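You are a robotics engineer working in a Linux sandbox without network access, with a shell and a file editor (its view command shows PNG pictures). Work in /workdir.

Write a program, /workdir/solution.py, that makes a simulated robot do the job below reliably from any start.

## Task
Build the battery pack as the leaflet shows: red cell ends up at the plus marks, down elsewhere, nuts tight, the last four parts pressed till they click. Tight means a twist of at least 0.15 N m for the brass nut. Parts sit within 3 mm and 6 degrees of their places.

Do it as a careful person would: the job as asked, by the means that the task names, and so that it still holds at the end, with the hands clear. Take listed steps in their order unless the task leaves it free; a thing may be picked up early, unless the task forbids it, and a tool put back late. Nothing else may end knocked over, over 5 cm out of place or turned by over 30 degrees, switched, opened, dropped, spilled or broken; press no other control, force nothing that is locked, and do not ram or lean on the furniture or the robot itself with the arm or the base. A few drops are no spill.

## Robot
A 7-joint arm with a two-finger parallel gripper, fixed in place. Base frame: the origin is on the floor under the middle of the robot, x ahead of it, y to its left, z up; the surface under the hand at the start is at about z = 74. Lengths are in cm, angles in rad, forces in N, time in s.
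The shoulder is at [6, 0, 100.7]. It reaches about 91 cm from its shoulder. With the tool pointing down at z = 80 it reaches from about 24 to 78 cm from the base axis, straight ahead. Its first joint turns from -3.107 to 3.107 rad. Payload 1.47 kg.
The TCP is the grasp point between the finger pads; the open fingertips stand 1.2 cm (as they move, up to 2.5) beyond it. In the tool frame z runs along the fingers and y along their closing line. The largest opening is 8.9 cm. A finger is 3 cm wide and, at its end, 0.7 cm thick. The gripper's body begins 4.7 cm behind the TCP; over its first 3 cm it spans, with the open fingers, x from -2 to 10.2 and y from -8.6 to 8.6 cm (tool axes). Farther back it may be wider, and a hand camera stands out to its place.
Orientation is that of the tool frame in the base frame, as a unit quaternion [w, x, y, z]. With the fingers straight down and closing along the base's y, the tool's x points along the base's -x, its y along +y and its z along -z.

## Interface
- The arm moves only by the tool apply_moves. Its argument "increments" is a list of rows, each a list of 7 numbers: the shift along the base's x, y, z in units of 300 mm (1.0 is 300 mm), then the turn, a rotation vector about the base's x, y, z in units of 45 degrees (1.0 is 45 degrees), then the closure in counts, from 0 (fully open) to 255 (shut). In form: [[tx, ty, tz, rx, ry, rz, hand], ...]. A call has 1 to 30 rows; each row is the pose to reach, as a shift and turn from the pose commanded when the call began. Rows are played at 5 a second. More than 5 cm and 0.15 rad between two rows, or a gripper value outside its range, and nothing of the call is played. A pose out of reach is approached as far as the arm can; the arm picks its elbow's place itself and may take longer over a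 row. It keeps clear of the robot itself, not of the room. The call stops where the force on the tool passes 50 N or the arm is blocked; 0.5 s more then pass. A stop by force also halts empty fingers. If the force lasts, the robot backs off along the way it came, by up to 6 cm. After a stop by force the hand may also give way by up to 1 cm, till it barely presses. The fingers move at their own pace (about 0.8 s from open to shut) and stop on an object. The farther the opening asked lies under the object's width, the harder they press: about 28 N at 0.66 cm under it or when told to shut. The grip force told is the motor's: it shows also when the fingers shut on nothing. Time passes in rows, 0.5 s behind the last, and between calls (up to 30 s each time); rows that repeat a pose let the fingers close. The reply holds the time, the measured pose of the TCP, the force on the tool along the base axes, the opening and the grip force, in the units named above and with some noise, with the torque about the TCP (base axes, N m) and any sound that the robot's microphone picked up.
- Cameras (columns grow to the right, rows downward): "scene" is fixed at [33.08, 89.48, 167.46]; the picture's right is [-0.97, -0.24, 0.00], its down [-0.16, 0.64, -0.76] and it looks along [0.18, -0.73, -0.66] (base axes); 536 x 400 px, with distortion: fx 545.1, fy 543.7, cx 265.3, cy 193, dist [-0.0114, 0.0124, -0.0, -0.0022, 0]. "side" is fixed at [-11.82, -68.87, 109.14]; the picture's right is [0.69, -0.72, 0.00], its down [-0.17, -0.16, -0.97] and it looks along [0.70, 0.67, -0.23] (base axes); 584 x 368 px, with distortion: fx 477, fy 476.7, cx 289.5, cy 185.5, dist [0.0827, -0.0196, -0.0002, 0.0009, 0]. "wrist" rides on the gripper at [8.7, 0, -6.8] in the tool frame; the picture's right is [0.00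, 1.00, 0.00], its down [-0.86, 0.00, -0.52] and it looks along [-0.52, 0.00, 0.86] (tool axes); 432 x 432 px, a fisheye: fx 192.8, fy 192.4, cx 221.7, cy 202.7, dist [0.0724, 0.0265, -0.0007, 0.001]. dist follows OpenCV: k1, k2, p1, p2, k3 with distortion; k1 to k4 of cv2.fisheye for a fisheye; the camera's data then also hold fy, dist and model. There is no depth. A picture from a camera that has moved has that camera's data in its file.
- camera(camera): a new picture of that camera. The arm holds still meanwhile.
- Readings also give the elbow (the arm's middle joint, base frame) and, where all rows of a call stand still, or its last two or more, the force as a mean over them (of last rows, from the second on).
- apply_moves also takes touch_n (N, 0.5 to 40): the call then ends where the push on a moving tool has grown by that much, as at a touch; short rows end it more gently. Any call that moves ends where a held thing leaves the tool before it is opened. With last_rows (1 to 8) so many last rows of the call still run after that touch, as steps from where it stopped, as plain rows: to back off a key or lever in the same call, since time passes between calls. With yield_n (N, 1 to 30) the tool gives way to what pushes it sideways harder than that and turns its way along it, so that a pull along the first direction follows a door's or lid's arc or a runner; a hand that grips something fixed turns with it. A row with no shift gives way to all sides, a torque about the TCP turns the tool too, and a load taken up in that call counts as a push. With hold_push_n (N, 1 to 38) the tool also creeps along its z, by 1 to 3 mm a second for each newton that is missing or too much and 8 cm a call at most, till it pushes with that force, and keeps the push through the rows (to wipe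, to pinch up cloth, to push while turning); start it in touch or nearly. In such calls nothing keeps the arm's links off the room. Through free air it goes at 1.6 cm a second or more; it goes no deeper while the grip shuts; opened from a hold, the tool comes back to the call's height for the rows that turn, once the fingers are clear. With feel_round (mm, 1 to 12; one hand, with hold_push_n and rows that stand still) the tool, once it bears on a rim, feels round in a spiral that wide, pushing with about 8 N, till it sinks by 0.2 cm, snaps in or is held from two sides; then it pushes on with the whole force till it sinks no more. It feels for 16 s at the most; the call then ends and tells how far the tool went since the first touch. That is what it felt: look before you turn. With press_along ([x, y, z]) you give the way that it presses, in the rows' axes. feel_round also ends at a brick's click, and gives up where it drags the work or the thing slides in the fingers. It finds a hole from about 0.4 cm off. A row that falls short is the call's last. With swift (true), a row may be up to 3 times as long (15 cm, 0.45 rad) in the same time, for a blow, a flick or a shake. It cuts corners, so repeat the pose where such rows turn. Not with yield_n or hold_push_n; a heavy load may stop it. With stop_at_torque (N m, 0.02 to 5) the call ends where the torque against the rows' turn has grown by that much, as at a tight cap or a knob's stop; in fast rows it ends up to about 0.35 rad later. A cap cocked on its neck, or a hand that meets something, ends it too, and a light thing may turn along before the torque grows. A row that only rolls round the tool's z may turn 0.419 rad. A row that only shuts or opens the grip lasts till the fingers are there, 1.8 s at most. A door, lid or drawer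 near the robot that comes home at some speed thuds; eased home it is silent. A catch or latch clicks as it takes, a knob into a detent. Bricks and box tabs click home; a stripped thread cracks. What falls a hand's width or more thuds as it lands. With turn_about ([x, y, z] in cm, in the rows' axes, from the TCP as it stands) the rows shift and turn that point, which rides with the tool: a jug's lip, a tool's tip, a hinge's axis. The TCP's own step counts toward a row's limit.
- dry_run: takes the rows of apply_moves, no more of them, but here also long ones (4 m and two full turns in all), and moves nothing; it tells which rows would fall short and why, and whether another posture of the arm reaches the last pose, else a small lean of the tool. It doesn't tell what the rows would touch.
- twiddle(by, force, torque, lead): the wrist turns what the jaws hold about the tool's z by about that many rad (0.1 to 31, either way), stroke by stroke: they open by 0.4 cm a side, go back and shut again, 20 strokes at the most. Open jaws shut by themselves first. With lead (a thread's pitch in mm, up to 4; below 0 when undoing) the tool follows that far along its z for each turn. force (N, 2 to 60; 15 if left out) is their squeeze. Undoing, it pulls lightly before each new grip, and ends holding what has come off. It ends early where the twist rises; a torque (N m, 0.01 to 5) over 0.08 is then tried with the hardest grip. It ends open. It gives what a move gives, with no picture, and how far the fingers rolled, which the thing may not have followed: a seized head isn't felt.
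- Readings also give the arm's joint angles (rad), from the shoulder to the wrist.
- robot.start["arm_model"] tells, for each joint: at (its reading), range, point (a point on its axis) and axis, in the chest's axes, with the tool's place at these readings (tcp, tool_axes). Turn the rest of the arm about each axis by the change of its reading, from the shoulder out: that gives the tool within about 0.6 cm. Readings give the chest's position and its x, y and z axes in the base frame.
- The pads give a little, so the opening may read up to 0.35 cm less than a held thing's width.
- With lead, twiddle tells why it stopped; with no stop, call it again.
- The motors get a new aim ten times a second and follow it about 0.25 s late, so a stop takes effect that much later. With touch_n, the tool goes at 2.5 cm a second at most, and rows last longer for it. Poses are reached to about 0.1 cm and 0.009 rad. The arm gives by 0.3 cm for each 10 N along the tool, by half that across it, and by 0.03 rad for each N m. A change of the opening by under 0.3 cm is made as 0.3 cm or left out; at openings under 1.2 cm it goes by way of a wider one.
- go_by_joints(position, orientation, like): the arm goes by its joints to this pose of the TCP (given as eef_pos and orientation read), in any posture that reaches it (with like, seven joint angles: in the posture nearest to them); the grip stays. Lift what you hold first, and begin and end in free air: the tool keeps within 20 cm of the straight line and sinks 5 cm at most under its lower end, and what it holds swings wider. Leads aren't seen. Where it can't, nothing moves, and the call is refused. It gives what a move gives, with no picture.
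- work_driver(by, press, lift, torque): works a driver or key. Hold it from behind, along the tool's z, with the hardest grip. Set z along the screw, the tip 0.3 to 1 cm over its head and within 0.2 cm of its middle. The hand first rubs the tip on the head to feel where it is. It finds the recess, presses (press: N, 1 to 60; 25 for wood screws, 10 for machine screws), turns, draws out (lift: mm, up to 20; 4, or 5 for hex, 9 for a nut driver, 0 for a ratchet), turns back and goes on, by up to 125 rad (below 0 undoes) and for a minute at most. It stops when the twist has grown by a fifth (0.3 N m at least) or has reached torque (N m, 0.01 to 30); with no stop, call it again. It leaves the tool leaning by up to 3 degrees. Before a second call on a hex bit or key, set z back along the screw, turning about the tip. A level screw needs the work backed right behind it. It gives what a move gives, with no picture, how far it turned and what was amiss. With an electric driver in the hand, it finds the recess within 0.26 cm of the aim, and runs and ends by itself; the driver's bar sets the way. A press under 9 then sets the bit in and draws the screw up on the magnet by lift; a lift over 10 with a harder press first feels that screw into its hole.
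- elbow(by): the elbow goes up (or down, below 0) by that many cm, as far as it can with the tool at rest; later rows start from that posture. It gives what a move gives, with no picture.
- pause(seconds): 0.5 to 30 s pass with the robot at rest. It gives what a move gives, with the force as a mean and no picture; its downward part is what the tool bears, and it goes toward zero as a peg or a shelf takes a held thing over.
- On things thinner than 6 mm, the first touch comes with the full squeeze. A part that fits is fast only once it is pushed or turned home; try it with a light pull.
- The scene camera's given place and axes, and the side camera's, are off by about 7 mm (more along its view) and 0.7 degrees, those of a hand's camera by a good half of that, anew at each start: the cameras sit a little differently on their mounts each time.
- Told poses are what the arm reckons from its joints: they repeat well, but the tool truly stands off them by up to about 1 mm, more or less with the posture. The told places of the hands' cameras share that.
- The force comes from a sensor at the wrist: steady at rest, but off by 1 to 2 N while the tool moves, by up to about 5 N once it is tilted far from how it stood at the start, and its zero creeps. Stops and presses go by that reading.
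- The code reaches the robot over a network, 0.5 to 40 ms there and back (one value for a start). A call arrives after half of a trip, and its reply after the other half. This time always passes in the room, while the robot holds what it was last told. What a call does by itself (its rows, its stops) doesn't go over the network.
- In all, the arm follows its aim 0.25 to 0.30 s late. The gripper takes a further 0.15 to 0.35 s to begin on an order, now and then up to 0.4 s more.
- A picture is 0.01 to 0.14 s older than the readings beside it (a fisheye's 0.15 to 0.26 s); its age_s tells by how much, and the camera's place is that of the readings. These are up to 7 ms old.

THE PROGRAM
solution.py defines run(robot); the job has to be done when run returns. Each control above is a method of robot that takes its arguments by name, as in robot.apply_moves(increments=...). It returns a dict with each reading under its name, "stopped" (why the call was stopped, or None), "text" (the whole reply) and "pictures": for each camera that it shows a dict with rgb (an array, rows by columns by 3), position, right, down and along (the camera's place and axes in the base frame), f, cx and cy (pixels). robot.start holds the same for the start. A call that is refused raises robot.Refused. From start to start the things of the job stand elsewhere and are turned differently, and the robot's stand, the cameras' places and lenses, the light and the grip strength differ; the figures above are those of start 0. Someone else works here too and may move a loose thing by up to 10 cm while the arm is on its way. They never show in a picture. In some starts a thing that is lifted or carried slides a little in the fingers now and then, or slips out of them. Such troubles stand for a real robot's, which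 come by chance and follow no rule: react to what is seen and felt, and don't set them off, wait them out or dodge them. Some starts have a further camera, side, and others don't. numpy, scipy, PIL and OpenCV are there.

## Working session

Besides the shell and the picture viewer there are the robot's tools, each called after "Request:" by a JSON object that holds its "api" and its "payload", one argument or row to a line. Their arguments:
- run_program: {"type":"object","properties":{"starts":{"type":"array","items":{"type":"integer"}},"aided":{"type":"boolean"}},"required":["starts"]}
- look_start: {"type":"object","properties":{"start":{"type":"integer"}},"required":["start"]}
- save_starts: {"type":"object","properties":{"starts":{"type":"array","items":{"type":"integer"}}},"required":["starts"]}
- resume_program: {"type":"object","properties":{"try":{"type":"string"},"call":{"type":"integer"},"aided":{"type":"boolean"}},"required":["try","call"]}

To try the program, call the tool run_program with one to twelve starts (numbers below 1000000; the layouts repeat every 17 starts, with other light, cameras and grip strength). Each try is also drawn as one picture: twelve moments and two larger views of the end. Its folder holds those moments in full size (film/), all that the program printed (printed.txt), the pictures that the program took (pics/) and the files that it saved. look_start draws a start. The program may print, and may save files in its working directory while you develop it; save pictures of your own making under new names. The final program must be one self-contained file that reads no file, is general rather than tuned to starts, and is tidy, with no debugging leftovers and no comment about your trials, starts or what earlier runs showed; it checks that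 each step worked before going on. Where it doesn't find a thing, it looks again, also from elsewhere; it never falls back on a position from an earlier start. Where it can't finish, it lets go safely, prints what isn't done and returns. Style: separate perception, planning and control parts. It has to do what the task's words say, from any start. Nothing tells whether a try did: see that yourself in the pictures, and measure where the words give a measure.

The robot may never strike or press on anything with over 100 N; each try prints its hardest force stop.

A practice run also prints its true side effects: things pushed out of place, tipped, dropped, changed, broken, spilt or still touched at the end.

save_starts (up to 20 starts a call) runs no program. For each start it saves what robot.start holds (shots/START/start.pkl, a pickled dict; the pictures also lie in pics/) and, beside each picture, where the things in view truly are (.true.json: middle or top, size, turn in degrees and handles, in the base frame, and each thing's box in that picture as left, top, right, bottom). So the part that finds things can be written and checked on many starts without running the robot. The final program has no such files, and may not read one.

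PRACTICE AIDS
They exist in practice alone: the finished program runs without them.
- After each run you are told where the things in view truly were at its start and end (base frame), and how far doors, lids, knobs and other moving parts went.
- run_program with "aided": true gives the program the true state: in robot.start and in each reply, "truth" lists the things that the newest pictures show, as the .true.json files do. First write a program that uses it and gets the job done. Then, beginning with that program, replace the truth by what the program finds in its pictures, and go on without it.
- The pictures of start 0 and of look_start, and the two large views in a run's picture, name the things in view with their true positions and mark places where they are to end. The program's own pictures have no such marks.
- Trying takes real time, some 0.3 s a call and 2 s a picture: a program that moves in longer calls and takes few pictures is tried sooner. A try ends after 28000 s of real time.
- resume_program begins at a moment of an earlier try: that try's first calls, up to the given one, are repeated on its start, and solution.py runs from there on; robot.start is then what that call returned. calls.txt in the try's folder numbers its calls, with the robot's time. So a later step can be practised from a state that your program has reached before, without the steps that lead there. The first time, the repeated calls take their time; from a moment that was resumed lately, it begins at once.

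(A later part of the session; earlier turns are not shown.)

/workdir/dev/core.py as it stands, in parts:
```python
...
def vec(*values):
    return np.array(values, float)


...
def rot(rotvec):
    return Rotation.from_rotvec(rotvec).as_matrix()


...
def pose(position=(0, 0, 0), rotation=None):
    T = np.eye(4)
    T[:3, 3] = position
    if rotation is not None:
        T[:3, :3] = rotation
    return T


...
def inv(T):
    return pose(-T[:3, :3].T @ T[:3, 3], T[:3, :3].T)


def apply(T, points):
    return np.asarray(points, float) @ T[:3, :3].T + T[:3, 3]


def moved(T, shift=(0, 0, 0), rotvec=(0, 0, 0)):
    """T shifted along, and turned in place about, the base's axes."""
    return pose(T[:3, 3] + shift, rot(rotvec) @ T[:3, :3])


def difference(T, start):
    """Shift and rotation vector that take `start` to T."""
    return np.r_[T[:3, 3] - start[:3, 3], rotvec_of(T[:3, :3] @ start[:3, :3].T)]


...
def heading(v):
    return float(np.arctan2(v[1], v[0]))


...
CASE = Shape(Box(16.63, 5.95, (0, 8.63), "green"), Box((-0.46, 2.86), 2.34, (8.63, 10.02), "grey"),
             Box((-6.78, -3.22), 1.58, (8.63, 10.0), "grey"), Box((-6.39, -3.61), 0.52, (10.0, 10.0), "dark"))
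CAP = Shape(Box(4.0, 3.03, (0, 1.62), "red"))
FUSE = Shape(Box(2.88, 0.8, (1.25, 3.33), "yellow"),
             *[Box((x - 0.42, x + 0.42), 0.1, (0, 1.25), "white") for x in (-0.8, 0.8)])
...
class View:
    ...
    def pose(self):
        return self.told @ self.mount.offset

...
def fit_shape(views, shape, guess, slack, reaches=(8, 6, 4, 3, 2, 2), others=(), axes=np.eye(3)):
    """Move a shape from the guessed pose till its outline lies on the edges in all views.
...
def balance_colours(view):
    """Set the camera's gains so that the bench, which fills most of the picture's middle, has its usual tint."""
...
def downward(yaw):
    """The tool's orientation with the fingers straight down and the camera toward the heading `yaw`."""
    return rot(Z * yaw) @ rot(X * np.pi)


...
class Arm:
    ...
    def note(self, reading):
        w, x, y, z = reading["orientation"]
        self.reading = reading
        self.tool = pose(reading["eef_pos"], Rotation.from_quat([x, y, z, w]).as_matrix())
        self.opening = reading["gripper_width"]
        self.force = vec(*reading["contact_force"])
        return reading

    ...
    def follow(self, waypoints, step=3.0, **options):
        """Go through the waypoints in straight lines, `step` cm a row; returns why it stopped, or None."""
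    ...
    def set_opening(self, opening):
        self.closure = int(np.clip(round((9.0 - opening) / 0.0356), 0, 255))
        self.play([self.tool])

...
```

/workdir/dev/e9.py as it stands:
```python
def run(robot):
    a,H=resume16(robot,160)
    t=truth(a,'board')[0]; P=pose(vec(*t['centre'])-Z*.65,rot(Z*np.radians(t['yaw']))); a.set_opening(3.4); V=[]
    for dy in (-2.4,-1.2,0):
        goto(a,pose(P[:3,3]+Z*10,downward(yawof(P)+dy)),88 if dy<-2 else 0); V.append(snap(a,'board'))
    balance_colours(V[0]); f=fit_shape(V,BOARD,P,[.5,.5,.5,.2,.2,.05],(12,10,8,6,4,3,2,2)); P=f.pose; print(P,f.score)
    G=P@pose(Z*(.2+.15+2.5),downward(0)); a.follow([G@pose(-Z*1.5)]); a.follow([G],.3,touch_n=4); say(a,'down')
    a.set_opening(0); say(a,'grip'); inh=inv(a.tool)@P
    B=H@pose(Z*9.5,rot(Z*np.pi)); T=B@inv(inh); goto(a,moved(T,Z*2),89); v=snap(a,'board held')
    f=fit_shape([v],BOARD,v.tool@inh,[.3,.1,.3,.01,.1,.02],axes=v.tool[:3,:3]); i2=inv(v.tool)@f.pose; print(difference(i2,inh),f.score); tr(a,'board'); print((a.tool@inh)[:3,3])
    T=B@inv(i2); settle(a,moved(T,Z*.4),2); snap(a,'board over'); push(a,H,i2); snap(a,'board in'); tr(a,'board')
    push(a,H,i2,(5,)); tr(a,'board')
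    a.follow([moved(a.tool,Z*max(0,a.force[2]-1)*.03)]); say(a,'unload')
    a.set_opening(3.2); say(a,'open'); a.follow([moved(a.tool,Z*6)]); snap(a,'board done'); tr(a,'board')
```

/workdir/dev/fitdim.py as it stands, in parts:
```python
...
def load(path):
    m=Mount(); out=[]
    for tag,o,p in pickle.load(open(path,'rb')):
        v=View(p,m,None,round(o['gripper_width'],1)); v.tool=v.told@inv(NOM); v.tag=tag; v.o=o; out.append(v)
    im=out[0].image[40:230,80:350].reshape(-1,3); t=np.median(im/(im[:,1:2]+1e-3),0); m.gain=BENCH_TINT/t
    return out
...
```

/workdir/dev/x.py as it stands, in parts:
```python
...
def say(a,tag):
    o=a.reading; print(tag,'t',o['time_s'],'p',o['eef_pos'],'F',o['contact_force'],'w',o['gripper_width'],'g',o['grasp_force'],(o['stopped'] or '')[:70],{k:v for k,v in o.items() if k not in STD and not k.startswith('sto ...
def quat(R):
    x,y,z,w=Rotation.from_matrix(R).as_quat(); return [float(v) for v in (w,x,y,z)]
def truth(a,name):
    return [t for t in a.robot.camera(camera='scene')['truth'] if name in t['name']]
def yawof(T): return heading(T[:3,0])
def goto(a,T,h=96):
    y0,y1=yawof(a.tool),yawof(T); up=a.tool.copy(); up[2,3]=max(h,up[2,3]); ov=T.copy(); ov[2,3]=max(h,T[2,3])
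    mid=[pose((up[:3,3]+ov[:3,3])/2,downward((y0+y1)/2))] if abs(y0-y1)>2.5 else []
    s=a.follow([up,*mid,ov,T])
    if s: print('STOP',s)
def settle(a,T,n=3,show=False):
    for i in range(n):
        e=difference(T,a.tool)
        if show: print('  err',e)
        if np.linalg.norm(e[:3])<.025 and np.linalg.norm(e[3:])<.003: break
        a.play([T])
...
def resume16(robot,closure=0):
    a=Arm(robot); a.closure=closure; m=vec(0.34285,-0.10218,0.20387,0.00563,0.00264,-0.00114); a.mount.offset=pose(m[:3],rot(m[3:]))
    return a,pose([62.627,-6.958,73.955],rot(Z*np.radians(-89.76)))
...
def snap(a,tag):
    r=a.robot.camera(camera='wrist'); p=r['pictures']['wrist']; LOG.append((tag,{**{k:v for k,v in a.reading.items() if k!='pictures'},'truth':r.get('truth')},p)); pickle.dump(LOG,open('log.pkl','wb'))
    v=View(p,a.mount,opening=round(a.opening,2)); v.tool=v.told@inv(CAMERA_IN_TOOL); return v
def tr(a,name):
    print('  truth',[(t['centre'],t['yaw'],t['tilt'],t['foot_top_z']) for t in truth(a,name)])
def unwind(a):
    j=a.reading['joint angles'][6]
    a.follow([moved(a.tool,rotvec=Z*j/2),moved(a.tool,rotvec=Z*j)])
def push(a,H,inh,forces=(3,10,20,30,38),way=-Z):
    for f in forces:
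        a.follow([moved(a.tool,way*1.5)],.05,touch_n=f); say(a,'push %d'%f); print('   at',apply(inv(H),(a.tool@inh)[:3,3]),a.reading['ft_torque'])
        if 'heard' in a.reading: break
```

Request:
{"api": "resume_program", "payload": {
  "try": "012_start16",
  "call": 307,
  "aided": true
}}

```text
start 16: the program crashed; ended at 724 s after 15 calls; force stops 0; side effects: none; picture: runs/013_start16/film.png
truly, at the start (base frame, cm): battery cell middle [36.2, 3.8, 77.2], turned 73.0 degrees; battery cell middle [61.7, 12.3, 77.8], turned 90.0 degrees; battery cell middle [65.6, 8.7, 77.2], turned 124.0 degrees; battery cell middle [61.7, 16.7, 77.8], turned 90.0 degrees; battery cell middle [70.5, 16.7, 77.8], turned 90.0 degrees; battery cell middle [71.9, 6.3, 77.2], turned -144.0 degrees; battery cell middle [74.9, 16.7, 77.8], turned 90.0 degrees; battery cell middle [45.9, 12.5, 77.2], turned -115.0 degrees; battery cell middle [70.5, 12.3, 77.8], turned 90.0 degrees; battery cell middle [63.6, 28.0, 77.2], turned -95.0 degrees; contact plate middle [49.3, -25.6, 74.8], turned -99.0 degrees; brass nut middle [69.4, -1.3, 74.7], turned 151.0 degrees; brass nut middle [75.8, -2.7, 74.7], turned -84.0 degrees; circuit board middle [68.7, -36.3, 75.8], turned 73.0 degrees; pack case middle [59.7, -38.5, 77.0], turned 91.0 degrees; blade fuse middle [45.2, -11.5, 74.4], turned 113.0 degrees
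truly, at the end (base frame, cm): battery cell middle [63.9, -2.3, 78.5], turned 107.0 degrees; battery cell middle [63.9, -9.3, 78.5], turned 90.0 degrees; battery cell middle [63.9, -11.7, 78.5], turned 90.0 degrees; battery cell middle [61.3, -2.3, 78.5], turned -118.0 degrees; battery cell middle [61.3, -4.6, 78.5], turned 90.0 degrees; battery cell middle [61.3, -7.0, 78.5], turned -117.0 degrees; battery cell middle [61.3, -9.3, 78.5], turned 90.0 degrees; battery cell middle [61.3, -11.7, 78.5], turned -112.0 degrees; contact plate middle [62.7, -7.0, 82.6], turned -90.0 degrees; brass nut middle [62.6, -0.4, 83.1], turned 114.0 degrees; brass nut middle [62.6, -13.6, 83.1], turned -64.0 degrees; circuit board middle [68.7, -36.3, 75.8], turned 73.0 degrees; pack case middle [59.7, -38.5, 77.0], turned 91.0 degrees; blade fuse middle [45.2, -11.5, 74.4], turned 113.0 degrees; terminal guard middle [51.6, 5.1, 74.9], turned 125.0 degrees; ribbed rest middle [72.1, -31.0, 74.8], turned -90.0 degrees
[[  0.287  -0.958  -0.024  68.779]
 [  0.941   0.286  -0.179 -36.106]
 [  0.178   0.029   0.984  75.142]
 [  0.      0.      0.      1.   ]] 0.8737072588818066
down t 721.1 p [68.33, -36.05, 82.54] F [-0.5, -0.2, -0.6] w 3.28 g 0.0  {'out of reach, approached as far as the arm can': 'row 4 (row 4: the arm is stretched; short by 0.3 cm and 0.035 rad)'}
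grip t 722.6 p [68.33, -36.04, 82.53] F [-0.5, 0.0, -0.6] w 0.0 g 22.0  {'mean force': [-0.48, -0.11, -0.64]}
[ 0.229 -0.032  0.095 -0.    -0.035 -0.002] 0.16999823866224228
  truth [([68.7, -36.3, 75.8], 73.0, 10, [74.4, 77.3])]
[ 68.568 -35.985  77.263]
Traceback (most recent call last):
  File "solution.py", line 672, in run
    T=B@inv(i2); settle(a,moved(T,Z*.4),2); snap(a,'board over'); push(a,H,i2); snap(a,'board in'); tr(a,'board')
                 ~~~~~~^^^^^^^^^^^^^^^^^^^
  File "solution.py", line 636, in settle
    a.play([T])
    ~~~~~~^^^^^
  File "solution.py", line 595, in play
    return self.note(self.robot.apply_moves(increments=[self.row(T) for T in poses], **options))["stopped"]
                     ~~~~~~~~~~~~~~~~~~~~~~^^^^^^^^^^^^^^^^^^^^^^^^^^^^^^^^^^^^^^^^^^^^^^^^^^^^
Refused: row 1 steps farther than a row can; nothing moved
```

```bash
cd /workdir && python - <<'E'
s=open('dev/e9.py').read()
s=s.replace("a.set_opening(3.4); V=[]","a.set_opening(4.2); V=[]").replace("G=P@pose(Z*(.2+.15+2.5),downward(0)); a.follow([G@pose(-Z*1.5)])","G=P@pose(Z*(.2+.4),downward(-np.pi/2)@rot(Y*.17))@pose(-Z*2.47); print(G[:3,2]); a.follow([G@pose(-Z*4),G@pose(-Z*1.5)])").replace("a.set_opening(3.2)","a.set_opening(4)").replace("(-2.4,-1.2,0)","(0,-2.6,-1.5)")
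open('dev/e9.py','w').write(s)
E
cat dev/core.py dev/x.py dev/e9.py > solution.py
```

```text
(no output)
```

Request:
{"api": "resume_program", "payload": {
  "try": "012_start16",
  "call": 307,
  "aided": true
}}

```text
start 16: the program ran to its end; ended at 756 s after 30 calls; force stops 0; side effects: none; picture: runs/014_start16/film.png
truly, at the start (base frame, cm): battery cell middle [36.2, 3.8, 77.2], turned 73.0 degrees; battery cell middle [61.7, 12.3, 77.8], turned 90.0 degrees; battery cell middle [65.6, 8.7, 77.2], turned 124.0 degrees; battery cell middle [61.7, 16.7, 77.8], turned 90.0 degrees; battery cell middle [70.5, 16.7, 77.8], turned 90.0 degrees; battery cell middle [71.9, 6.3, 77.2], turned -144.0 degrees; battery cell middle [74.9, 16.7, 77.8], turned 90.0 degrees; battery cell middle [45.9, 12.5, 77.2], turned -115.0 degrees; battery cell middle [70.5, 12.3, 77.8], turned 90.0 degrees; battery cell middle [63.6, 28.0, 77.2], turned -95.0 degrees; contact plate middle [49.3, -25.6, 74.8], turned -99.0 degrees; brass nut middle [69.4, -1.3, 74.7], turned 151.0 degrees; brass nut middle [75.8, -2.7, 74.7], turned -84.0 degrees; circuit board middle [68.7, -36.3, 75.8], turned 73.0 degrees; pack case middle [59.7, -38.5, 77.0], turned 91.0 degrees; blade fuse middle [45.2, -11.5, 74.4], turned 113.0 degrees
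truly, at the end (base frame, cm): battery cell middle [63.9, -2.3, 78.5], turned 108.0 degrees; battery cell middle [63.9, -4.6, 78.5], turned 95.0 degrees; battery cell middle [63.9, -7.0, 78.5], turned 124.0 degrees; battery cell middle [63.9, -9.3, 78.5], turned 91.0 degrees; battery cell middle [63.9, -11.7, 78.5], turned 90.0 degrees; battery cell middle [61.3, -2.3, 78.5], turned -117.0 degrees; battery cell middle [61.3, -4.6, 78.5], turned 90.0 degrees; battery cell middle [61.3, -7.0, 78.5], turned -117.0 degrees; battery cell middle [61.3, -9.3, 78.5], turned 90.0 degrees; battery cell middle [61.4, -11.7, 78.5], turned -112.0 degrees; contact plate middle [62.7, -7.0, 82.6], turned -90.0 degrees; brass nut middle [62.6, -0.3, 83.1], turned 114.0 degrees; brass nut middle [62.6, -13.5, 83.1], turned -63.0 degrees; circuit board middle [62.7, -7.0, 83.3], turned 90.0 degrees; pack case middle [59.7, -38.5, 77.0], turned 91.0 degrees; blade fuse middle [45.2, -11.5, 74.4], turned 113.0 degrees
[[  0.285  -0.958  -0.009  68.728]
 [  0.943   0.282  -0.177 -36.164]
 [  0.172   0.042   0.984  75.067]
 [  0.      0.      0.      1.   ]] 0.763636473829086
[ 0.171  0.126 -0.977]
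down t 721.0 p [68.41, -36.61, 78.1] F [-0.2, 0.0, -0.9] w 4.15 g 0.0  
grip t 722.9 p [68.45, -36.64, 78.14] F [-0.1, -0.5, 0.2] w 2.81 g 28.2  {'mean force': [-0.26, -0.11, -0.22]}
[ 0.144 -0.004 -0.006 -0.     0.027  0.001] 0.7564192984358499
  truth [([62.7, -6.9, 86.2], 90.0, 1, [85.6, 86.9])]
[62.511 -6.88  85.428]
push 3 t 734.2 p [62.31, -6.97, 85.9] F [-0.1, -0.1, 0.4] w 2.81 g 27.5 stopped in row 27: the force on the tool changed by as much as was ask 
   at [0.002 0.014 8.856] [0.0, -0.03, 0.02]
push 10 t 738.1 p [62.35, -6.99, 85.87] F [-1.4, 0.1, 2.4] w 2.81 g 27.8 stopped in row 17: the force on the tool changed by as much as was ask 
   at [0.028 0.066 8.827] [-0.03, -0.09, 0.01]
push 20 t 744.1 p [62.36, -6.98, 85.85] F [-1.6, -0.6, 2.6] w 2.81 g 27.5 stopped in row 27: the force on the tool changed by as much as was ask 
   at [0.025 0.101 8.81 ] [-0.06, -0.15, -0.01]
push 30 t 750.7 p [62.42, -7.0, 85.68] F [-9.6, 0.4, 22.5] w 2.81 g 28.2  {'heard': 'snap'}
   at [0.045 0.167 8.64 ] [0.0, -0.05, 0.01]
  truth [([62.8, -7.0, 83.4], 90.0, 1, [82.7, 84.1])]
push 5 t 752.8 p [62.39, -6.99, 85.69] F [-0.8, -0.7, 2.2] w 2.81 g 27.1 stopped in row 8: the force on the tool changed by as much as was aske 
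   at [0.035 0.137 8.65 ] [-0.03, -0.36, -0.02]
  truth [([62.8, -7.0, 83.4], 90.0, 1, [82.7, 84.1])]
unload t 753.5 p [62.34, -7.01, 85.7] F [1.2, -1.2, -0.2] w 2.81 g 28.0  
open t 754.7 p [62.29, -6.92, 85.69] F [-0.1, -0.3, -0.4] w 4.0 g 0.1  {'mean force': [0.23, -0.68, -0.4]}
  truth [([62.7, -7.0, 83.3], 90.0, 0, [82.7, 84.0])]
```

```bash
cd /workdir && tail -1 runs/014_start16/calls.txt
cat > dev/e10.py <<'E'
def run(robot):
    a,H=resume16(robot,140)
    t=truth(a,'case')[0]; R=rot(Z*np.radians(t['yaw']))@rot(X*np.pi/2); P=pose(vec(*t['centre'])-R@vec(0,0,5.03),R); print(P); a.set_opening(4.6); V=[]
    for p,yaw in [((58,-30,92),1.2),((62,-36,88),0),((63,-37,84),-.5)]:
        goto(a,pose(p,downward(yaw)),92 if yaw>1 else 0); V.append(snap(a,'case'))
    balance_colours(V[0]); f=fit_shape(V,CASE,P,[.5,.5,.1,.001,.001,.05]); P=f.pose; print(P,f.score)
    e=P[:3,2]; R=downward(heading(e))@rot(-Y*.05)
    G=pose(apply(P,(1.2,-1.0,8.65+.2+1.5)),R)@pose(-Z*2.45); a.follow([G@pose(-Z*5.3)]); say(a,'pre'); a.follow([G],.3,touch_n=4); say(a,'down'); snap(a,'at')
    a.set_opening(0); say(a,'grip'); inh=inv(a.tool)@P
    a.follow([moved(a.tool,Z*3),moved(a.tool,(-8,3,10))],1.5); a.note(robot.pause(seconds=.5)); say(a,'lifted'); v=snap(a,'case held'); tr(a,'case')
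    S=pose((50,-27,73.98),rot(Z*np.radians(60))); T=S@inv(inh); a.follow([moved(T,Z*6)]); say(a,'turned'); v=snap(a,'case turned'); tr(a,'case')
    f=fit_shape([v],CASE,v.tool@inh,[.5,.1,.5,.03,.1,.03],axes=v.tool[:3,:3]); i2=inv(v.tool)@f.pose; print(difference(i2,inh),f.score)
    a.follow([moved(T,Z*1)]); a.follow([moved(T,-Z*.5)],.1,touch_n=3); say(a,'set'); print((a.tool@inh)[:3,3]); a.set_opening(4.6); a.follow([a.tool@pose(-Z*1),moved(a.tool@pose(-Z*3),Z*5)]); tr(a,'case')
    a.set_opening(7.4); V=[]
    for dy,z in [(-np.pi/2,20),(-np.pi,17)]:
        a.follow([S@pose(Z*z,downward(dy))]); V.append(snap(a,'stands'))
    f=fit_shape(V,CASE,S,[.5,.5,.05,.001,.001,.05]); P=f.pose; print(P,f.score)
    G=P@pose(Z*(8.65-3+2.1),downward(np.pi)); a.follow([moved(G,Z*4)]); a.follow([G],.3,touch_n=4); a.set_opening(0); say(a,'grip'); inh=inv(a.tool)@P
    T=H@pose(Z*3.1)@inv(inh); goto(a,moved(T,Z*8),94); v=snap(a,'over'); tr(a,'case')
    f=fit_shape([v],CASE,v.tool@inh,[.3,.05,.3,.005,.05,.005],axes=v.tool[:3,:3]); i2=inv(v.tool)@f.pose; print(difference(i2,inh),f.score)
    a.follow([moved(T,Z*.5)],.3,touch_n=4); say(a,'low'); settle(a,moved(T,Z*.5),2); tr(a,'case'); tr(a,'holder'); snap(a,'low'); push(a,H,inh); snap(a,'case in'); tr(a,'case')
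    push(a,H,inh,(5,)); a.set_opening(7.2); say(a,'open'); a.follow([moved(a.tool,Z*8)]); snap(a,'case done'); tr(a,'case')
E
sed -i 's/way\*1.5)\],.05,touch_n=f/way*3)],.1,touch_n=f/' dev/x.py
cat dev/core.py dev/x.py dev/e10.py > solution.py
```

```text
337 755.7 s camera
```

Request:
{"api": "resume_program", "payload": {
  "try": "014_start16",
  "call": 337,
  "aided": true
}}

```text
start 16: the program crashed; ended at 807 s after 34 calls; force stops 0; side effects: pack case is still touched; picture: runs/015_start16/film.png
truly, at the start (base frame, cm): battery cell middle [36.2, 3.8, 77.2], turned 73.0 degrees; battery cell middle [61.7, 12.3, 77.8], turned 90.0 degrees; battery cell middle [65.6, 8.7, 77.2], turned 124.0 degrees; battery cell middle [61.7, 16.7, 77.8], turned 90.0 degrees; battery cell middle [70.5, 16.7, 77.8], turned 90.0 degrees; battery cell middle [71.9, 6.3, 77.2], turned -144.0 degrees; battery cell middle [74.9, 16.7, 77.8], turned 90.0 degrees; battery cell middle [45.9, 12.5, 77.2], turned -115.0 degrees; battery cell middle [70.5, 12.3, 77.8], turned 90.0 degrees; battery cell middle [63.6, 28.0, 77.2], turned -95.0 degrees; contact plate middle [49.3, -25.6, 74.8], turned -99.0 degrees; brass nut middle [69.4, -1.3, 74.7], turned 151.0 degrees; brass nut middle [75.8, -2.7, 74.7], turned -84.0 degrees; circuit board middle [68.7, -36.3, 75.8], turned 73.0 degrees; pack case middle [59.7, -38.5, 77.0], turned 91.0 degrees; blade fuse middle [45.2, -11.5, 74.4], turned 113.0 degrees
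truly, at the end (base frame, cm): battery cell middle [63.9, -2.3, 78.5], turned 108.0 degrees; battery cell middle [61.3, -2.3, 78.5], turned -117.0 degrees; battery cell middle [61.3, -4.6, 78.5], turned 90.0 degrees; battery cell middle [61.3, -7.0, 78.5], turned -117.0 degrees; battery cell middle [61.3, -9.3, 78.5], turned 90.0 degrees; battery cell middle [61.4, -11.7, 78.5], turned -112.0 degrees; contact plate middle [62.7, -7.0, 82.6], turned -90.0 degrees; brass nut middle [62.6, -0.3, 83.1], turned 114.0 degrees; brass nut middle [62.6, -13.5, 83.1], turned -63.0 degrees; circuit board middle [62.7, -7.0, 83.3], turned 90.0 degrees; pack case middle [57.6, -14.9, 91.1], turned -174.0 degrees; blade fuse middle [45.2, -11.5, 74.4], turned 113.0 degrees; terminal guard middle [51.6, 5.1, 74.9], turned 125.0 degrees; cell holder middle [62.6, -6.9, 79.2], turned -90.0 degrees; slotted block middle [74.6, -10.0, 74.8], turned -90.0 degrees; ribbed rest middle [72.1, -31.0, 74.8], turned -90.0 degrees
28 -38.712]
 [ -0.      1.     -0.     76.87 ]
 [  0.      0.      0.      1.   ]] 0.7656125830352011
pre t 766.1 p [65.32, -37.15, 83.62] F [0.3, 0.1, -0.5] w 4.61 g 0.0  
down t 770.3 p [65.14, -37.21, 78.3] F [0.2, 0.0, -0.3] w 4.61 g 0.1  
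grip t 772.2 p [65.15, -37.19, 78.29] F [-0.6, 0.7, -0.4] w 3.39 g 27.4  {'mean force': [-0.27, 0.32, -0.21]}
lifted t 775.9 p [57.19, -34.19, 88.25] F [0.0, 0.2, -2.0] w 3.39 g 27.7  {'mean force': [0.0, 0.27, -1.96]}
  truth [([51.8, -35.5, 87.0], 91.0, 90, [84.0, 90.0])]
turned t 779.6 p [49.31, -25.27, 90.63] F [-1.2, 0.1, -1.0] w 3.39 g 27.6  
  truth [([49.8, -26.9, 85.2], 60.0, 0, [80.1, 90.3])]
[ 0.052 -0.036 -0.221  0.001 -0.018  0.005] 0.9122858512947691
set t 784.3 p [49.49, -25.07, 84.75] F [-1.6, 0.0, -1.2] w 3.39 g 27.3 stopped in row 14: the arm was blocked (forearm on something outside); {'the forearm leant on something, up to 53 N': '', 'hardest press of base, trunk or arm so far': '53 N', 'stops so far': 1}
[ 50.236 -26.855  74.234]
  truth [([50.3, -26.8, 79.0], 60.0, 0, [74.0, 84.1])]
[[  0.504  -0.864  -0.     50.333]
 [  0.864   0.504  -0.    -26.859]
 [  0.      0.      1.     73.992]
 [  0.      0.      0.      1.   ]] 0.8815722728771508
grip t 802.0 p [50.43, -26.81, 81.82] F [0.1, -0.5, 1.6] w 6.0 g 27.2  {'mean force': [-0.02, 0.18, 1.11], 'hardest press of base, trunk or arm so far': '53 N', 'stops so far': 1}
Traceback (most recent call last):
  File "solution.py", line 680, in run
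    T=H@pose(Z*3.1)@inv(inh); goto(a,moved(T,Z*8),94); v=snap(a,'over'); tr(a,'case')
                              ~~~~^^^^^^^^^^^^^^^^^^^
  File "solution.py", line 629, in goto
    s=a.follow([up,*mid,ov,T])
  File "solution.py", line 601, in follow
    stopped = self.play(poses[first:first + 30], **options)
  File "solution.py", line 595, in play
    return self.note(self.robot.apply_moves(increments=[self.row(T) for T in poses], **options))["stopped"]
                     ~~~~~~~~~~~~~~~~~~~~~~^^^^^^^^^^^^^^^^^^^^^^^^^^^^^^^^^^^^^^^^^^^^^^^^^^^^
Refused: row 1 steps farther than a row can; nothing moved
```

```bash
cd /workdir && tail -4 runs/015_start16/calls.txt
cat > dev/e11.py <<'E'
def run(robot):
    a,H=resume16(robot,255); print(a.reading['joint angles'],yawof(a.tool))
    P=pose((50.333,-26.859,73.992),rot(Z*np.arctan2(.864,.504))); inh=inv(a.tool)@P
    a.follow([moved(a.tool,Z*12.5)]); unwind(a); print(a.reading['joint angles'],yawof(a.tool))
    T=H@pose(Z*3.1)@inv(inh); goto(a,moved(T,Z*8),94); v=snap(a,'over'); tr(a,'case'); balance_colours(v)
    f=fit_shape([v],CASE,v.tool@inh,[.3,.05,.3,.005,.05,.005],axes=v.tool[:3,:3]); i2=inv(v.tool)@f.pose; print(difference(i2,inh),f.score)
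    a.follow([moved(T,Z*.5)],.3,touch_n=4); say(a,'low'); tr(a,'case'); tr(a,'holder'); snap(a,'low'); push(a,H,inh); snap(a,'case in'); tr(a,'case')
    push(a,H,inh,(5,)); a.set_opening(7.2); say(a,'open'); a.follow([moved(a.tool,Z*8)]); snap(a,'case done'); tr(a,'case')
E
cat dev/core.py dev/x.py dev/e11.py > solution.py
```

```text
367 795.8 s apply_moves
368 800.0 s apply_moves
369 802.0 s apply_moves
370 807.3 s apply_moves
```

Request:
{"api": "resume_program", "payload": {
  "try": "015_start16",
  "call": 369,
  "aided": true
}}

```text
start 16: the program ran to its end; ended at 834 s after 21 calls; force stops 0; side effects: none; picture: runs/016_start16/film.png
truly, at the start (base frame, cm): battery cell middle [36.2, 3.8, 77.2], turned 73.0 degrees; battery cell middle [61.7, 12.3, 77.8], turned 90.0 degrees; battery cell middle [65.6, 8.7, 77.2], turned 124.0 degrees; battery cell middle [61.7, 16.7, 77.8], turned 90.0 degrees; battery cell middle [70.5, 16.7, 77.8], turned 90.0 degrees; battery cell middle [71.9, 6.3, 77.2], turned -144.0 degrees; battery cell middle [74.9, 16.7, 77.8], turned 90.0 degrees; battery cell middle [45.9, 12.5, 77.2], turned -115.0 degrees; battery cell middle [70.5, 12.3, 77.8], turned 90.0 degrees; battery cell middle [63.6, 28.0, 77.2], turned -95.0 degrees; contact plate middle [49.3, -25.6, 74.8], turned -99.0 degrees; brass nut middle [69.4, -1.3, 74.7], turned 151.0 degrees; brass nut middle [75.8, -2.7, 74.7], turned -84.0 degrees; circuit board middle [68.7, -36.3, 75.8], turned 73.0 degrees; pack case middle [59.7, -38.5, 77.0], turned 91.0 degrees; blade fuse middle [45.2, -11.5, 74.4], turned 113.0 degrees
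truly, at the end (base frame, cm): battery cell middle [63.9, -2.3, 78.5], turned 108.0 degrees; battery cell middle [61.3, -2.3, 78.5], turned -117.0 degrees; battery cell middle [61.3, -4.6, 78.5], turned 90.0 degrees; battery cell middle [61.4, -7.0, 78.5], turned -117.0 degrees; battery cell middle [61.3, -9.3, 78.5], turned 90.0 degrees; battery cell middle [61.4, -11.6, 78.5], turned -112.0 degrees; contact plate middle [62.7, -7.0, 82.6], turned -90.0 degrees; brass nut middle [62.6, -0.3, 83.1], turned 114.0 degrees; brass nut middle [62.7, -13.5, 83.1], turned -63.0 degrees; circuit board middle [62.7, -7.0, 83.3], turned 90.0 degrees; pack case middle [62.4, -21.1, 80.1], turned 10.0 degrees; blade fuse middle [45.2, -11.5, 74.4], turned 113.0 degrees; terminal guard middle [51.6, 5.1, 74.9], turned 125.0 degrees; cell holder middle [62.7, -6.9, 79.2], turned -90.0 degrees; slotted block middle [74.6, -10.0, 74.8], turned -90.0 degrees; ribbed rest middle [72.1, -31.0, 74.8], turned -90.0 degrees
[-0.981, 1.031, 0.918, 1.258, 2.33, -1.229, -1.093] -2.096099176035306
[-0.869, 0.878, 0.782, 1.004, 2.567, -1.456, -0.094] 3.0095224206030102
  truth [([59.6, -11.5, 91.2], -71.0, 0, [86.1, 96.3])]
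[ 0.006 -0.028  0.065 -0.002  0.001 -0.003] 0.8748101414094385
low t 811.7 p [60.44, -10.37, 91.81] F [-0.1, 0.4, -0.6] w 6.0 g 27.6 stopped in row 11: the force on the tool changed by as much as was ask {'hardest press of base, trunk or arm so far': '53 N', 'stops so far': 1}
  truth [([60.4, -10.3, 89.0], -76.0, 0, [84.0, 94.1])]
  truth [([62.6, -6.9, 79.2], -90.0, 0, [74.9, 83.5])]
push 3 t 813.0 p [60.43, -10.39, 91.81] F [0.1, 0.1, 0.0] w 6.0 g 27.5 stopped in row 4: the force on the tool changed by as much as was aske {'hardest press of base, trunk or arm so far': '53 N', 'stops so far': 1}
   at [ 3.319 -2.144 10.017] [0.06, -0.04, 0.0]
push 10 t 815.2 p [60.42, -10.43, 91.8] F [-0.3, -0.4, -0.2] w 6.0 g 27.7 stopped in row 8: the force on the tool changed by as much as was aske {'hardest press of base, trunk or arm so far': '53 N', 'stops so far': 1}
   at [ 3.319 -2.103 10.008] [0.03, -0.03, 0.01]
push 20 t 818.4 p [60.47, -10.4, 91.78] F [-0.1, 0.2, -0.2] w 6.0 g 27.9 stopped in row 14: the force on the tool changed by as much as was ask {'hardest press of base, trunk or arm so far': '53 N', 'stops so far': 1}
   at [ 3.311 -2.05   9.988] [0.04, -0.09, 0.01]
push 30 t 823.3 p [60.4, -10.67, 91.46] F [-0.7, -0.2, 0.1] w 6.0 g 27.6 stopped in row 22: the force on the tool changed by as much as was ask {'hardest press of base, trunk or arm so far': '53 N', 'stops so far': 1}
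   at [ 3.531 -2.058  9.67 ] [-0.02, -0.03, 0.01]
push 38 t 829.8 p [60.62, -11.54, 90.29] F [-4.7, -10.6, 26.4] w 6.03 g 28.0  {'hardest press of base, trunk or arm so far': '53 N', 'stops so far': 1}
   at [ 4.445 -1.591  8.509] [0.17, -0.54, -0.14]
  truth [([60.7, -11.3, 88.4], -77.0, 14, [81.5, 95.4])]
push 5 t 830.9 p [60.68, -11.55, 90.17] F [-0.2, -0.3, -1.4] w 6.0 g 28.2 stopped in row 3: the force on the tool changed by as much as was aske {'hardest press of base, trunk or arm so far': '53 N', 'stops so far': 1}
   at [ 4.453 -1.509  8.391] [0.07, -0.07, 0.01]
open t 832.4 p [60.68, -11.55, 90.17] F [-0.5, -0.5, -1.0] w 7.08 g 0.1  {'mean force': [-0.41, -0.56, -1.11], 'hardest press of base, trunk or arm so far': '53 N', 'stops so far': 1}
  truth [([62.4, -21.1, 80.1], 10.0, 116, [74.1, 86.0])]
```

```bash
cd /workdir
cat > dev/e11.py <<'E'
def run(robot):
    a,H=resume16(robot,255); print(a.reading['joint angles'],yawof(a.tool))
    P=pose((50.333,-26.859,73.992),rot(Z*np.arctan2(.864,.504))); a.set_opening(7.4)
    a.follow([moved(a.tool,Z*25)]); a.note(robot.go_by_joints(position=[50,-26,106],orientation=quat(downward(0)),like=[-.5,0,0,1.5,0,1.5,0])); print(a.reading['joint angles'])
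    G=P@pose(Z*(8.65-3+2.1),downward(0)); a.follow([moved(G,Z*8),moved(G,Z*4)]); a.follow([G],.3,touch_n=4); a.set_opening(0); say(a,'grip'); inh=inv(a.tool)@P
    T=H@pose(Z*3.1)@inv(inh); goto(a,moved(T,Z*8),94); v=snap(a,'over'); tr(a,'case'); balance_colours(v)
    assert np.linalg.norm(difference(moved(T,Z*8),a.tool))<.3
    a.follow([moved(T,Z*.5)],.3,touch_n=4); say(a,'low'); tr(a,'case'); tr(a,'holder'); snap(a,'low'); push(a,H,inh); snap(a,'case in'); tr(a,'case')
    push(a,H,inh,(5,)); a.set_opening(7.2); say(a,'open'); a.follow([moved(a.tool,Z*8)]); snap(a,'case done'); tr(a,'case')
    for yaw in (0,2): a.follow([pose(a.tool[:3,3],downward(yaw))]); snap(a,'case done')
E
sed -i "s/if k not in STD and not k.startswith('stopped in')/if k not in STD and not k.startswith(('stopped in','hardest','stops so'))/" dev/x.py
cat dev/core.py dev/x.py dev/e11.py > solution.py; python - <<'E'
import pickle
for s in range(17):
    d=pickle.load(open(f'/workdir/shots/{s}/start.pkl','rb')); print(s,d['chest position'],d['eef_pos'],d['joint angles'],list(d['pictures']))
print(d['arm_model']); print(d['chest axes'])
E
```

```text
0 [0.0, 0.01, 100.7] [41.01, -24.42, 107.14] [-0.653, -0.178, 0.04, 1.932, 0.007, 1.386, 2.525] ['scene', 'wrist', 'side']
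1 [-0.0, -0.0, 100.68] [19.73, -46.62, 103.7] [-1.265, 0.023, -0.019, 1.813, 0.0, 1.306, 1.857] ['scene', 'wrist', 'side']
2 [-0.0, 0.0, 100.71] [25.87, 36.86, 103.76] [1.087, -0.202, -0.01, 2.054, -0.002, 1.292, -2.063] ['scene', 'wrist', 'side']
3 [0.0, 0.01, 100.68] [43.37, -16.11, 99.26] [-0.801, -0.243, 0.361, 2.204, 0.093, 1.164, 2.656] ['scene', 'wrist', 'side']
4 [0.01, 0.01, 100.7] [41.89, 33.15, 106.6] [0.716, 0.031, 0.031, 1.721, -0.002, 1.389, -2.395] ['scene', 'wrist', 'side']
5 [0.01, 0.01, 100.7] [45.37, 9.14, 99.37] [1.635, -0.721, -1.119, 2.166, -0.648, 1.388, -2.365] ['scene', 'wrist', 'side']
6 [-0.0, 0.0, 100.7] [45.16, 3.67, 105.3] [1.466, -0.717, -0.997, 2.053, -0.586, 1.538, -2.517] ['scene', 'wrist', 'side']
7 [0.0, 0.01, 100.7] [16.81, 44.84, 101.15] [1.269, -0.052, 0.063, 1.972, 0.003, 1.223, -1.812] ['scene', 'wrist', 'side']
8 [0.0, -0.0, 100.7] [37.76, 10.4, 107.49] [1.178, -0.642, -0.614, 2.176, -0.353, 1.517, -2.457] ['scene', 'wrist', 'side']
9 [-0.01, -0.01, 100.7] [39.55, 8.69, 107.66] [1.213, -0.637, -0.686, 2.138, -0.387, 1.527, -2.494] ['scene', 'wrist', 'side']
10 [0.01, 0.0, 100.69] [23.96, 28.22, 100.64] [1.011, -0.485, -0.005, 2.384, -0.002, 1.244, -2.138] ['scene', 'wrist', 'side']
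11 [0.01, 0.0, 100.7] [47.74, -23.87, 109.88] [-0.457, 0.014, -0.063, 1.646, 0.0, 1.482, 2.621] ['scene', 'wrist', 'side']
12 [0.0, 0.01, 100.72] [40.45, -22.53, 107.97] [-0.707, -0.229, 0.112, 1.957, 0.026, 1.412, 2.539] ['scene', 'wrist', 'side']
13 [-0.0, -0.01, 100.7] [47.18, 7.64, 101.2] [1.606, -0.635, -1.138, 2.082, -0.581, 1.393, -2.47] ['scene', 'wrist', 'side']
14 [0.01, -0.01, 100.72] [39.34, 36.13, 105.06] [0.819, 0.04, 0.007, 1.754, 0.0, 1.347, -2.316] ['scene', 'wrist', 'side']
15 [-0.01, 0.01, 100.72] [42.0, 10.15, 105.63] [1.536, -0.719, -0.906, 2.107, -0.546, 1.534, -2.351] ['scene', 'wrist', 'side']
16 [-0.0, 0.01, 100.7] [45.22, -28.43, 99.83] [-0.564, 0.03, -0.065, 1.916, 0.003, 1.196, 2.51] ['scene', 'wrist', 'side']
{'at': [-0.56357, 0.02897, -0.06545, 1.91655, 0.00332, 1.19503, 2.50996], 'range': [[-3.05433, 3.05433], [-2.02458, 2.05949], [-3.05433, 3.05433], [-0.05236, 3.15905], [-3.05433, 3.05433], [-1.65806, 3.10669], [-3.05433, 3.05433]], 'point': [[6.0, 0.0, 0.0], [6.0, 0.0, 0.0], [6.72, -0.45, 29.29], [10.96, -3.54, 29.14], [39.02, -23.97, 23.81], [39.02, -23.97, 23.81], [45.18, -28.44, 14.12]], 'axis': [[0.0, 0.0, 1.0], [0.5341, 0.8454, 0.0], [0.0245, -0.0155, 0.9996], [0.5883, 0.8087, -0.0019], [0.7522, -0.548, -0.366], [0.5892, 0.808, 0.0012], [0.0017, 0.0003, -1.0]], 'slides': [False, False, False, False, False, False, False], 'tcp': [45.21, -28.44, -0.86], 'tool_axes': [[-1.0, -0.0016, -0.0017], [-0.0016, 1.0, 0.0003], [0.0017, 0.0003, -1.0]]}
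[[1.0, 0.0004, 0.0], [-0.0004, 1.0, 0.0], [0.0, 0.0, 1.0]]
```

Request:
{"api": "resume_program", "payload": {
  "try": "015_start16",
  "call": 369,
  "aided": true
}}

```text
start 16: the program ran to its end; ended at 854 s after 28 calls; force stops 0; side effects: none; picture: runs/017_start16/film.png
truly, at the start (base frame, cm): battery cell middle [36.2, 3.8, 77.2], turned 73.0 degrees; battery cell middle [61.7, 12.3, 77.8], turned 90.0 degrees; battery cell middle [65.6, 8.7, 77.2], turned 124.0 degrees; battery cell middle [61.7, 16.7, 77.8], turned 90.0 degrees; battery cell middle [70.5, 16.7, 77.8], turned 90.0 degrees; battery cell middle [71.9, 6.3, 77.2], turned -144.0 degrees; battery cell middle [74.9, 16.7, 77.8], turned 90.0 degrees; battery cell middle [45.9, 12.5, 77.2], turned -115.0 degrees; battery cell middle [70.5, 12.3, 77.8], turned 90.0 degrees; battery cell middle [63.6, 28.0, 77.2], turned -95.0 degrees; contact plate middle [49.3, -25.6, 74.8], turned -99.0 degrees; brass nut middle [69.4, -1.3, 74.7], turned 151.0 degrees; brass nut middle [75.8, -2.7, 74.7], turned -84.0 degrees; circuit board middle [68.7, -36.3, 75.8], turned 73.0 degrees; pack case middle [59.7, -38.5, 77.0], turned 91.0 degrees; blade fuse middle [45.2, -11.5, 74.4], turned 113.0 degrees
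truly, at the end (base frame, cm): battery cell middle [63.9, -2.3, 78.5], turned 108.0 degrees; battery cell middle [61.3, -2.3, 78.5], turned -117.0 degrees; battery cell middle [61.3, -4.6, 78.5], turned 90.0 degrees; battery cell middle [61.4, -7.0, 78.5], turned -117.0 degrees; battery cell middle [61.3, -9.3, 78.5], turned 90.0 degrees; battery cell middle [61.4, -11.7, 78.5], turned -112.0 degrees; contact plate middle [62.7, -7.0, 82.6], turned -90.0 degrees; brass nut middle [62.6, -0.3, 83.1], turned 114.0 degrees; brass nut middle [62.7, -13.5, 83.1], turned -63.0 degrees; circuit board middle [62.7, -7.0, 83.3], turned 90.0 degrees; pack case middle [62.7, -6.9, 81.0], turned -90.0 degrees; blade fuse middle [45.2, -11.5, 74.4], turned 113.0 degrees; terminal guard middle [51.6, 5.1, 74.9], turned 125.0 degrees; cell holder middle [62.7, -6.9, 79.2], turned -90.0 degrees; slotted block middle [74.6, -10.0, 74.8], turned -90.0 degrees; drilled block middle [66.1, 14.5, 75.2], turned -90.0 degrees
[-0.981, 1.031, 0.918, 1.258, 2.33, -1.229, -1.093] -2.096099176035306
[-1.058, 0.129, 0.565, 1.641, -0.07, 1.391, -0.482]
grip t 817.9 p [50.22, -26.86, 81.8] F [-0.3, 0.2, -0.1] w 6.0 g 27.6  {'mean force': [-0.31, 0.19, 0.04]}
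  truth [([62.8, -7.0, 90.2], -90.0, 0, [85.1, 95.2])]
low t 829.8 p [62.76, -6.85, 85.28] F [-0.3, 0.0, -1.9] w 6.0 g 27.9  
  truth [([62.8, -6.9, 82.5], -90.0, 0, [77.5, 87.6])]
  truth [([62.6, -6.9, 79.2], -90.0, 0, [74.9, 83.5])]
push 3 t 833.9 p [62.68, -6.9, 83.83] F [-0.3, 0.1, 0.0] w 6.0 g 28.0 stopped in row 18: the force on the tool changed by as much as was ask 
   at [ 0.006 -0.039  2.067] [-0.05, -0.07, 0.0]
push 10 t 836.0 p [62.69, -6.9, 83.83] F [-1.1, 0.2, 0.4] w 6.0 g 27.8 stopped in row 8: the force on the tool changed by as much as was aske 
   at [ 0.006 -0.03   2.067] [-0.03, -0.04, -0.05]
push 20 t 839.1 p [62.72, -6.89, 83.83] F [-1.3, 0.2, 0.9] w 6.0 g 27.8 stopped in row 13: the force on the tool changed by as much as was ask 
   at [-0.016 -0.011  2.067] [0.01, -0.04, 0.01]
push 30 t 843.4 p [62.67, -6.85, 83.7] F [-2.4, 0.4, 1.6] w 6.0 g 28.2 stopped in row 19: the force on the tool changed by as much as was ask {'heard': 'snap'}
   at [-0.045 -0.05   1.937] [-0.02, -0.13, 0.0]
  truth [([62.6, -6.9, 81.0], -90.0, 0, [75.9, 86.0])]
push 5 t 844.8 p [62.67, -6.85, 83.7] F [-0.3, 0.3, -0.1] w 6.0 g 28.0 stopped in row 4: the force on the tool changed by as much as was aske 
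   at [-0.045 -0.049  1.937] [-0.03, -0.02, -0.01]
open t 845.9 p [62.73, -6.93, 83.71] F [0.0, 0.3, -0.4] w 7.13 g 0.0  {'mean force': [-0.41, 0.46, -0.11]}
  truth [([62.7, -6.9, 81.0], -90.0, 0, [75.9, 86.0])]
```

```bash
cd /workdir && tail -1 runs/017_start16/calls.txt
cat > dev/e12.py <<'E'
def run(robot):
    a,H=resume16(robot,52); print(truth(a,'guard'),truth(a,'block'),truth(a,'rest'),truth(a,'fuse')); C=H@pose(Z*1.94); V=[]
    for yaw in (2,0,-2): a.follow([pose(C[:3,3]+Z*16,downward(yaw))]); V.append(snap(a,'case'))
    balance_colours(V[1]); f=fit_shape(V,CASE,C,[.3,.3,.3,.001,.001,.02]); C=f.pose; print((inv(H)@C)[:3,3],f.score)
    t=truth(a,'guard')[0]; P=pose((*t['centre'][:2],73.98),rot(Z*np.radians(t['yaw']-180))); a.set_opening(4.4); V=[]
    for yaw in (-2,0,2): a.follow([pose(P[:3,3]+Z*16,downward(yaw))]); V.append(snap(a,'cap'))
    f=fit_shape(V,CAP,P,[.3,.3,.3,.001,.001,.05]); print(f.pose[:3,3],np.degrees(yawof(f.pose)),f.score)
    G=P@pose(Z*(.3+2.46),downward(0)); goto(a,moved(G,Z*2),90); a.follow([G],.3,touch_n=4); a.set_opening(0); say(a,'grip'); inh=inv(a.tool)@P; snap(a,'cap grip')
    T=C@pose((1.2,0,10.05))@inv(inh); goto(a,moved(T,Z*1),92); assert np.linalg.norm(difference(moved(T,Z*1),a.tool))<.3; snap(a,'cap over'); push(a,C,inh); tr(a,'guard'); snap(a,'cap in')
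    push(a,C,inh,(5,)); a.set_opening(4.2); a.follow([moved(a.tool,Z*5)]); snap(a,'cap done'); tr(a,'guard')
    t=truth(a,'fuse')[0]; V=[]
    for yaw in (-2,0,2): a.follow([pose(vec(*t['centre'])+Z*16,downward(yaw))]); V.append(snap(a,'fuse'))
    fs=[]
    for s in (1,-1):
        R=rot(Z*np.radians(t['yaw']))@rot(X*s*np.pi/2); fs.append(fit_shape(V,FUSE,pose(vec(*t['centre'])-R@vec(0,0,1.68),R),[.3,.3,.05,.001,.001,.05])); print(fs[-1])
    P=max(fs,key=lambda f:f.score).pose; e=P[:3,2]
    R=downward(heading(e))@rot(-Y*.6)
    if abs(heading(e))>2: R=R@rot(Z*np.pi)
    sg=np.sign(R[:,0]@e); corner=apply(P,(0,0,2.3)); corner[2]=74.07
    G=pose(corner,R)@pose((sg*1.5*(-1),0,-2.47)); G=pose(corner,R)@pose((np.sign(R[2,0])*1.5,0,-2.47)); print(G)
    a.follow([pose(a.tool[:3,3],downward(0)),moved(G,Z*13),moved(G,Z*1.5)]); a.follow([G],.15,touch_n=3); say(a,'down'); print(a.reading['joint angles']); a.set_opening(0); say(a,'grip'); inh=inv(a.tool)@P; snap(a,'fuse grip')
    Ts=[C@pose((-5,0,10.0),rot(Z*k*np.pi))@inv(inh) for k in (0,1)]; T=max(Ts,key=lambda T:T[0,2]); print(T)
    a.follow([moved(a.tool,Z*16)]); a.follow([pose(a.tool[:3,3]+Z*2,downward(0)),moved(T,Z*4),moved(T,Z*1)]); say(a,'over'); print(a.reading['joint angles']); assert np.linalg.norm(difference(moved(T,Z*1),a.tool))<.3
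    snap(a,'fuse over'); tr(a,'fuse'); push(a,C,inh); tr(a,'fuse'); snap(a,'fuse in')
    push(a,C,inh,(5,)); a.set_opening(4.); a.follow([moved(a.tool,Z*5)]); snap(a,'fuse done'); tr(a,'fuse')
E
cat dev/core.py dev/x.py dev/e12.py > solution.py
```

```text
397 854.0 s camera
```

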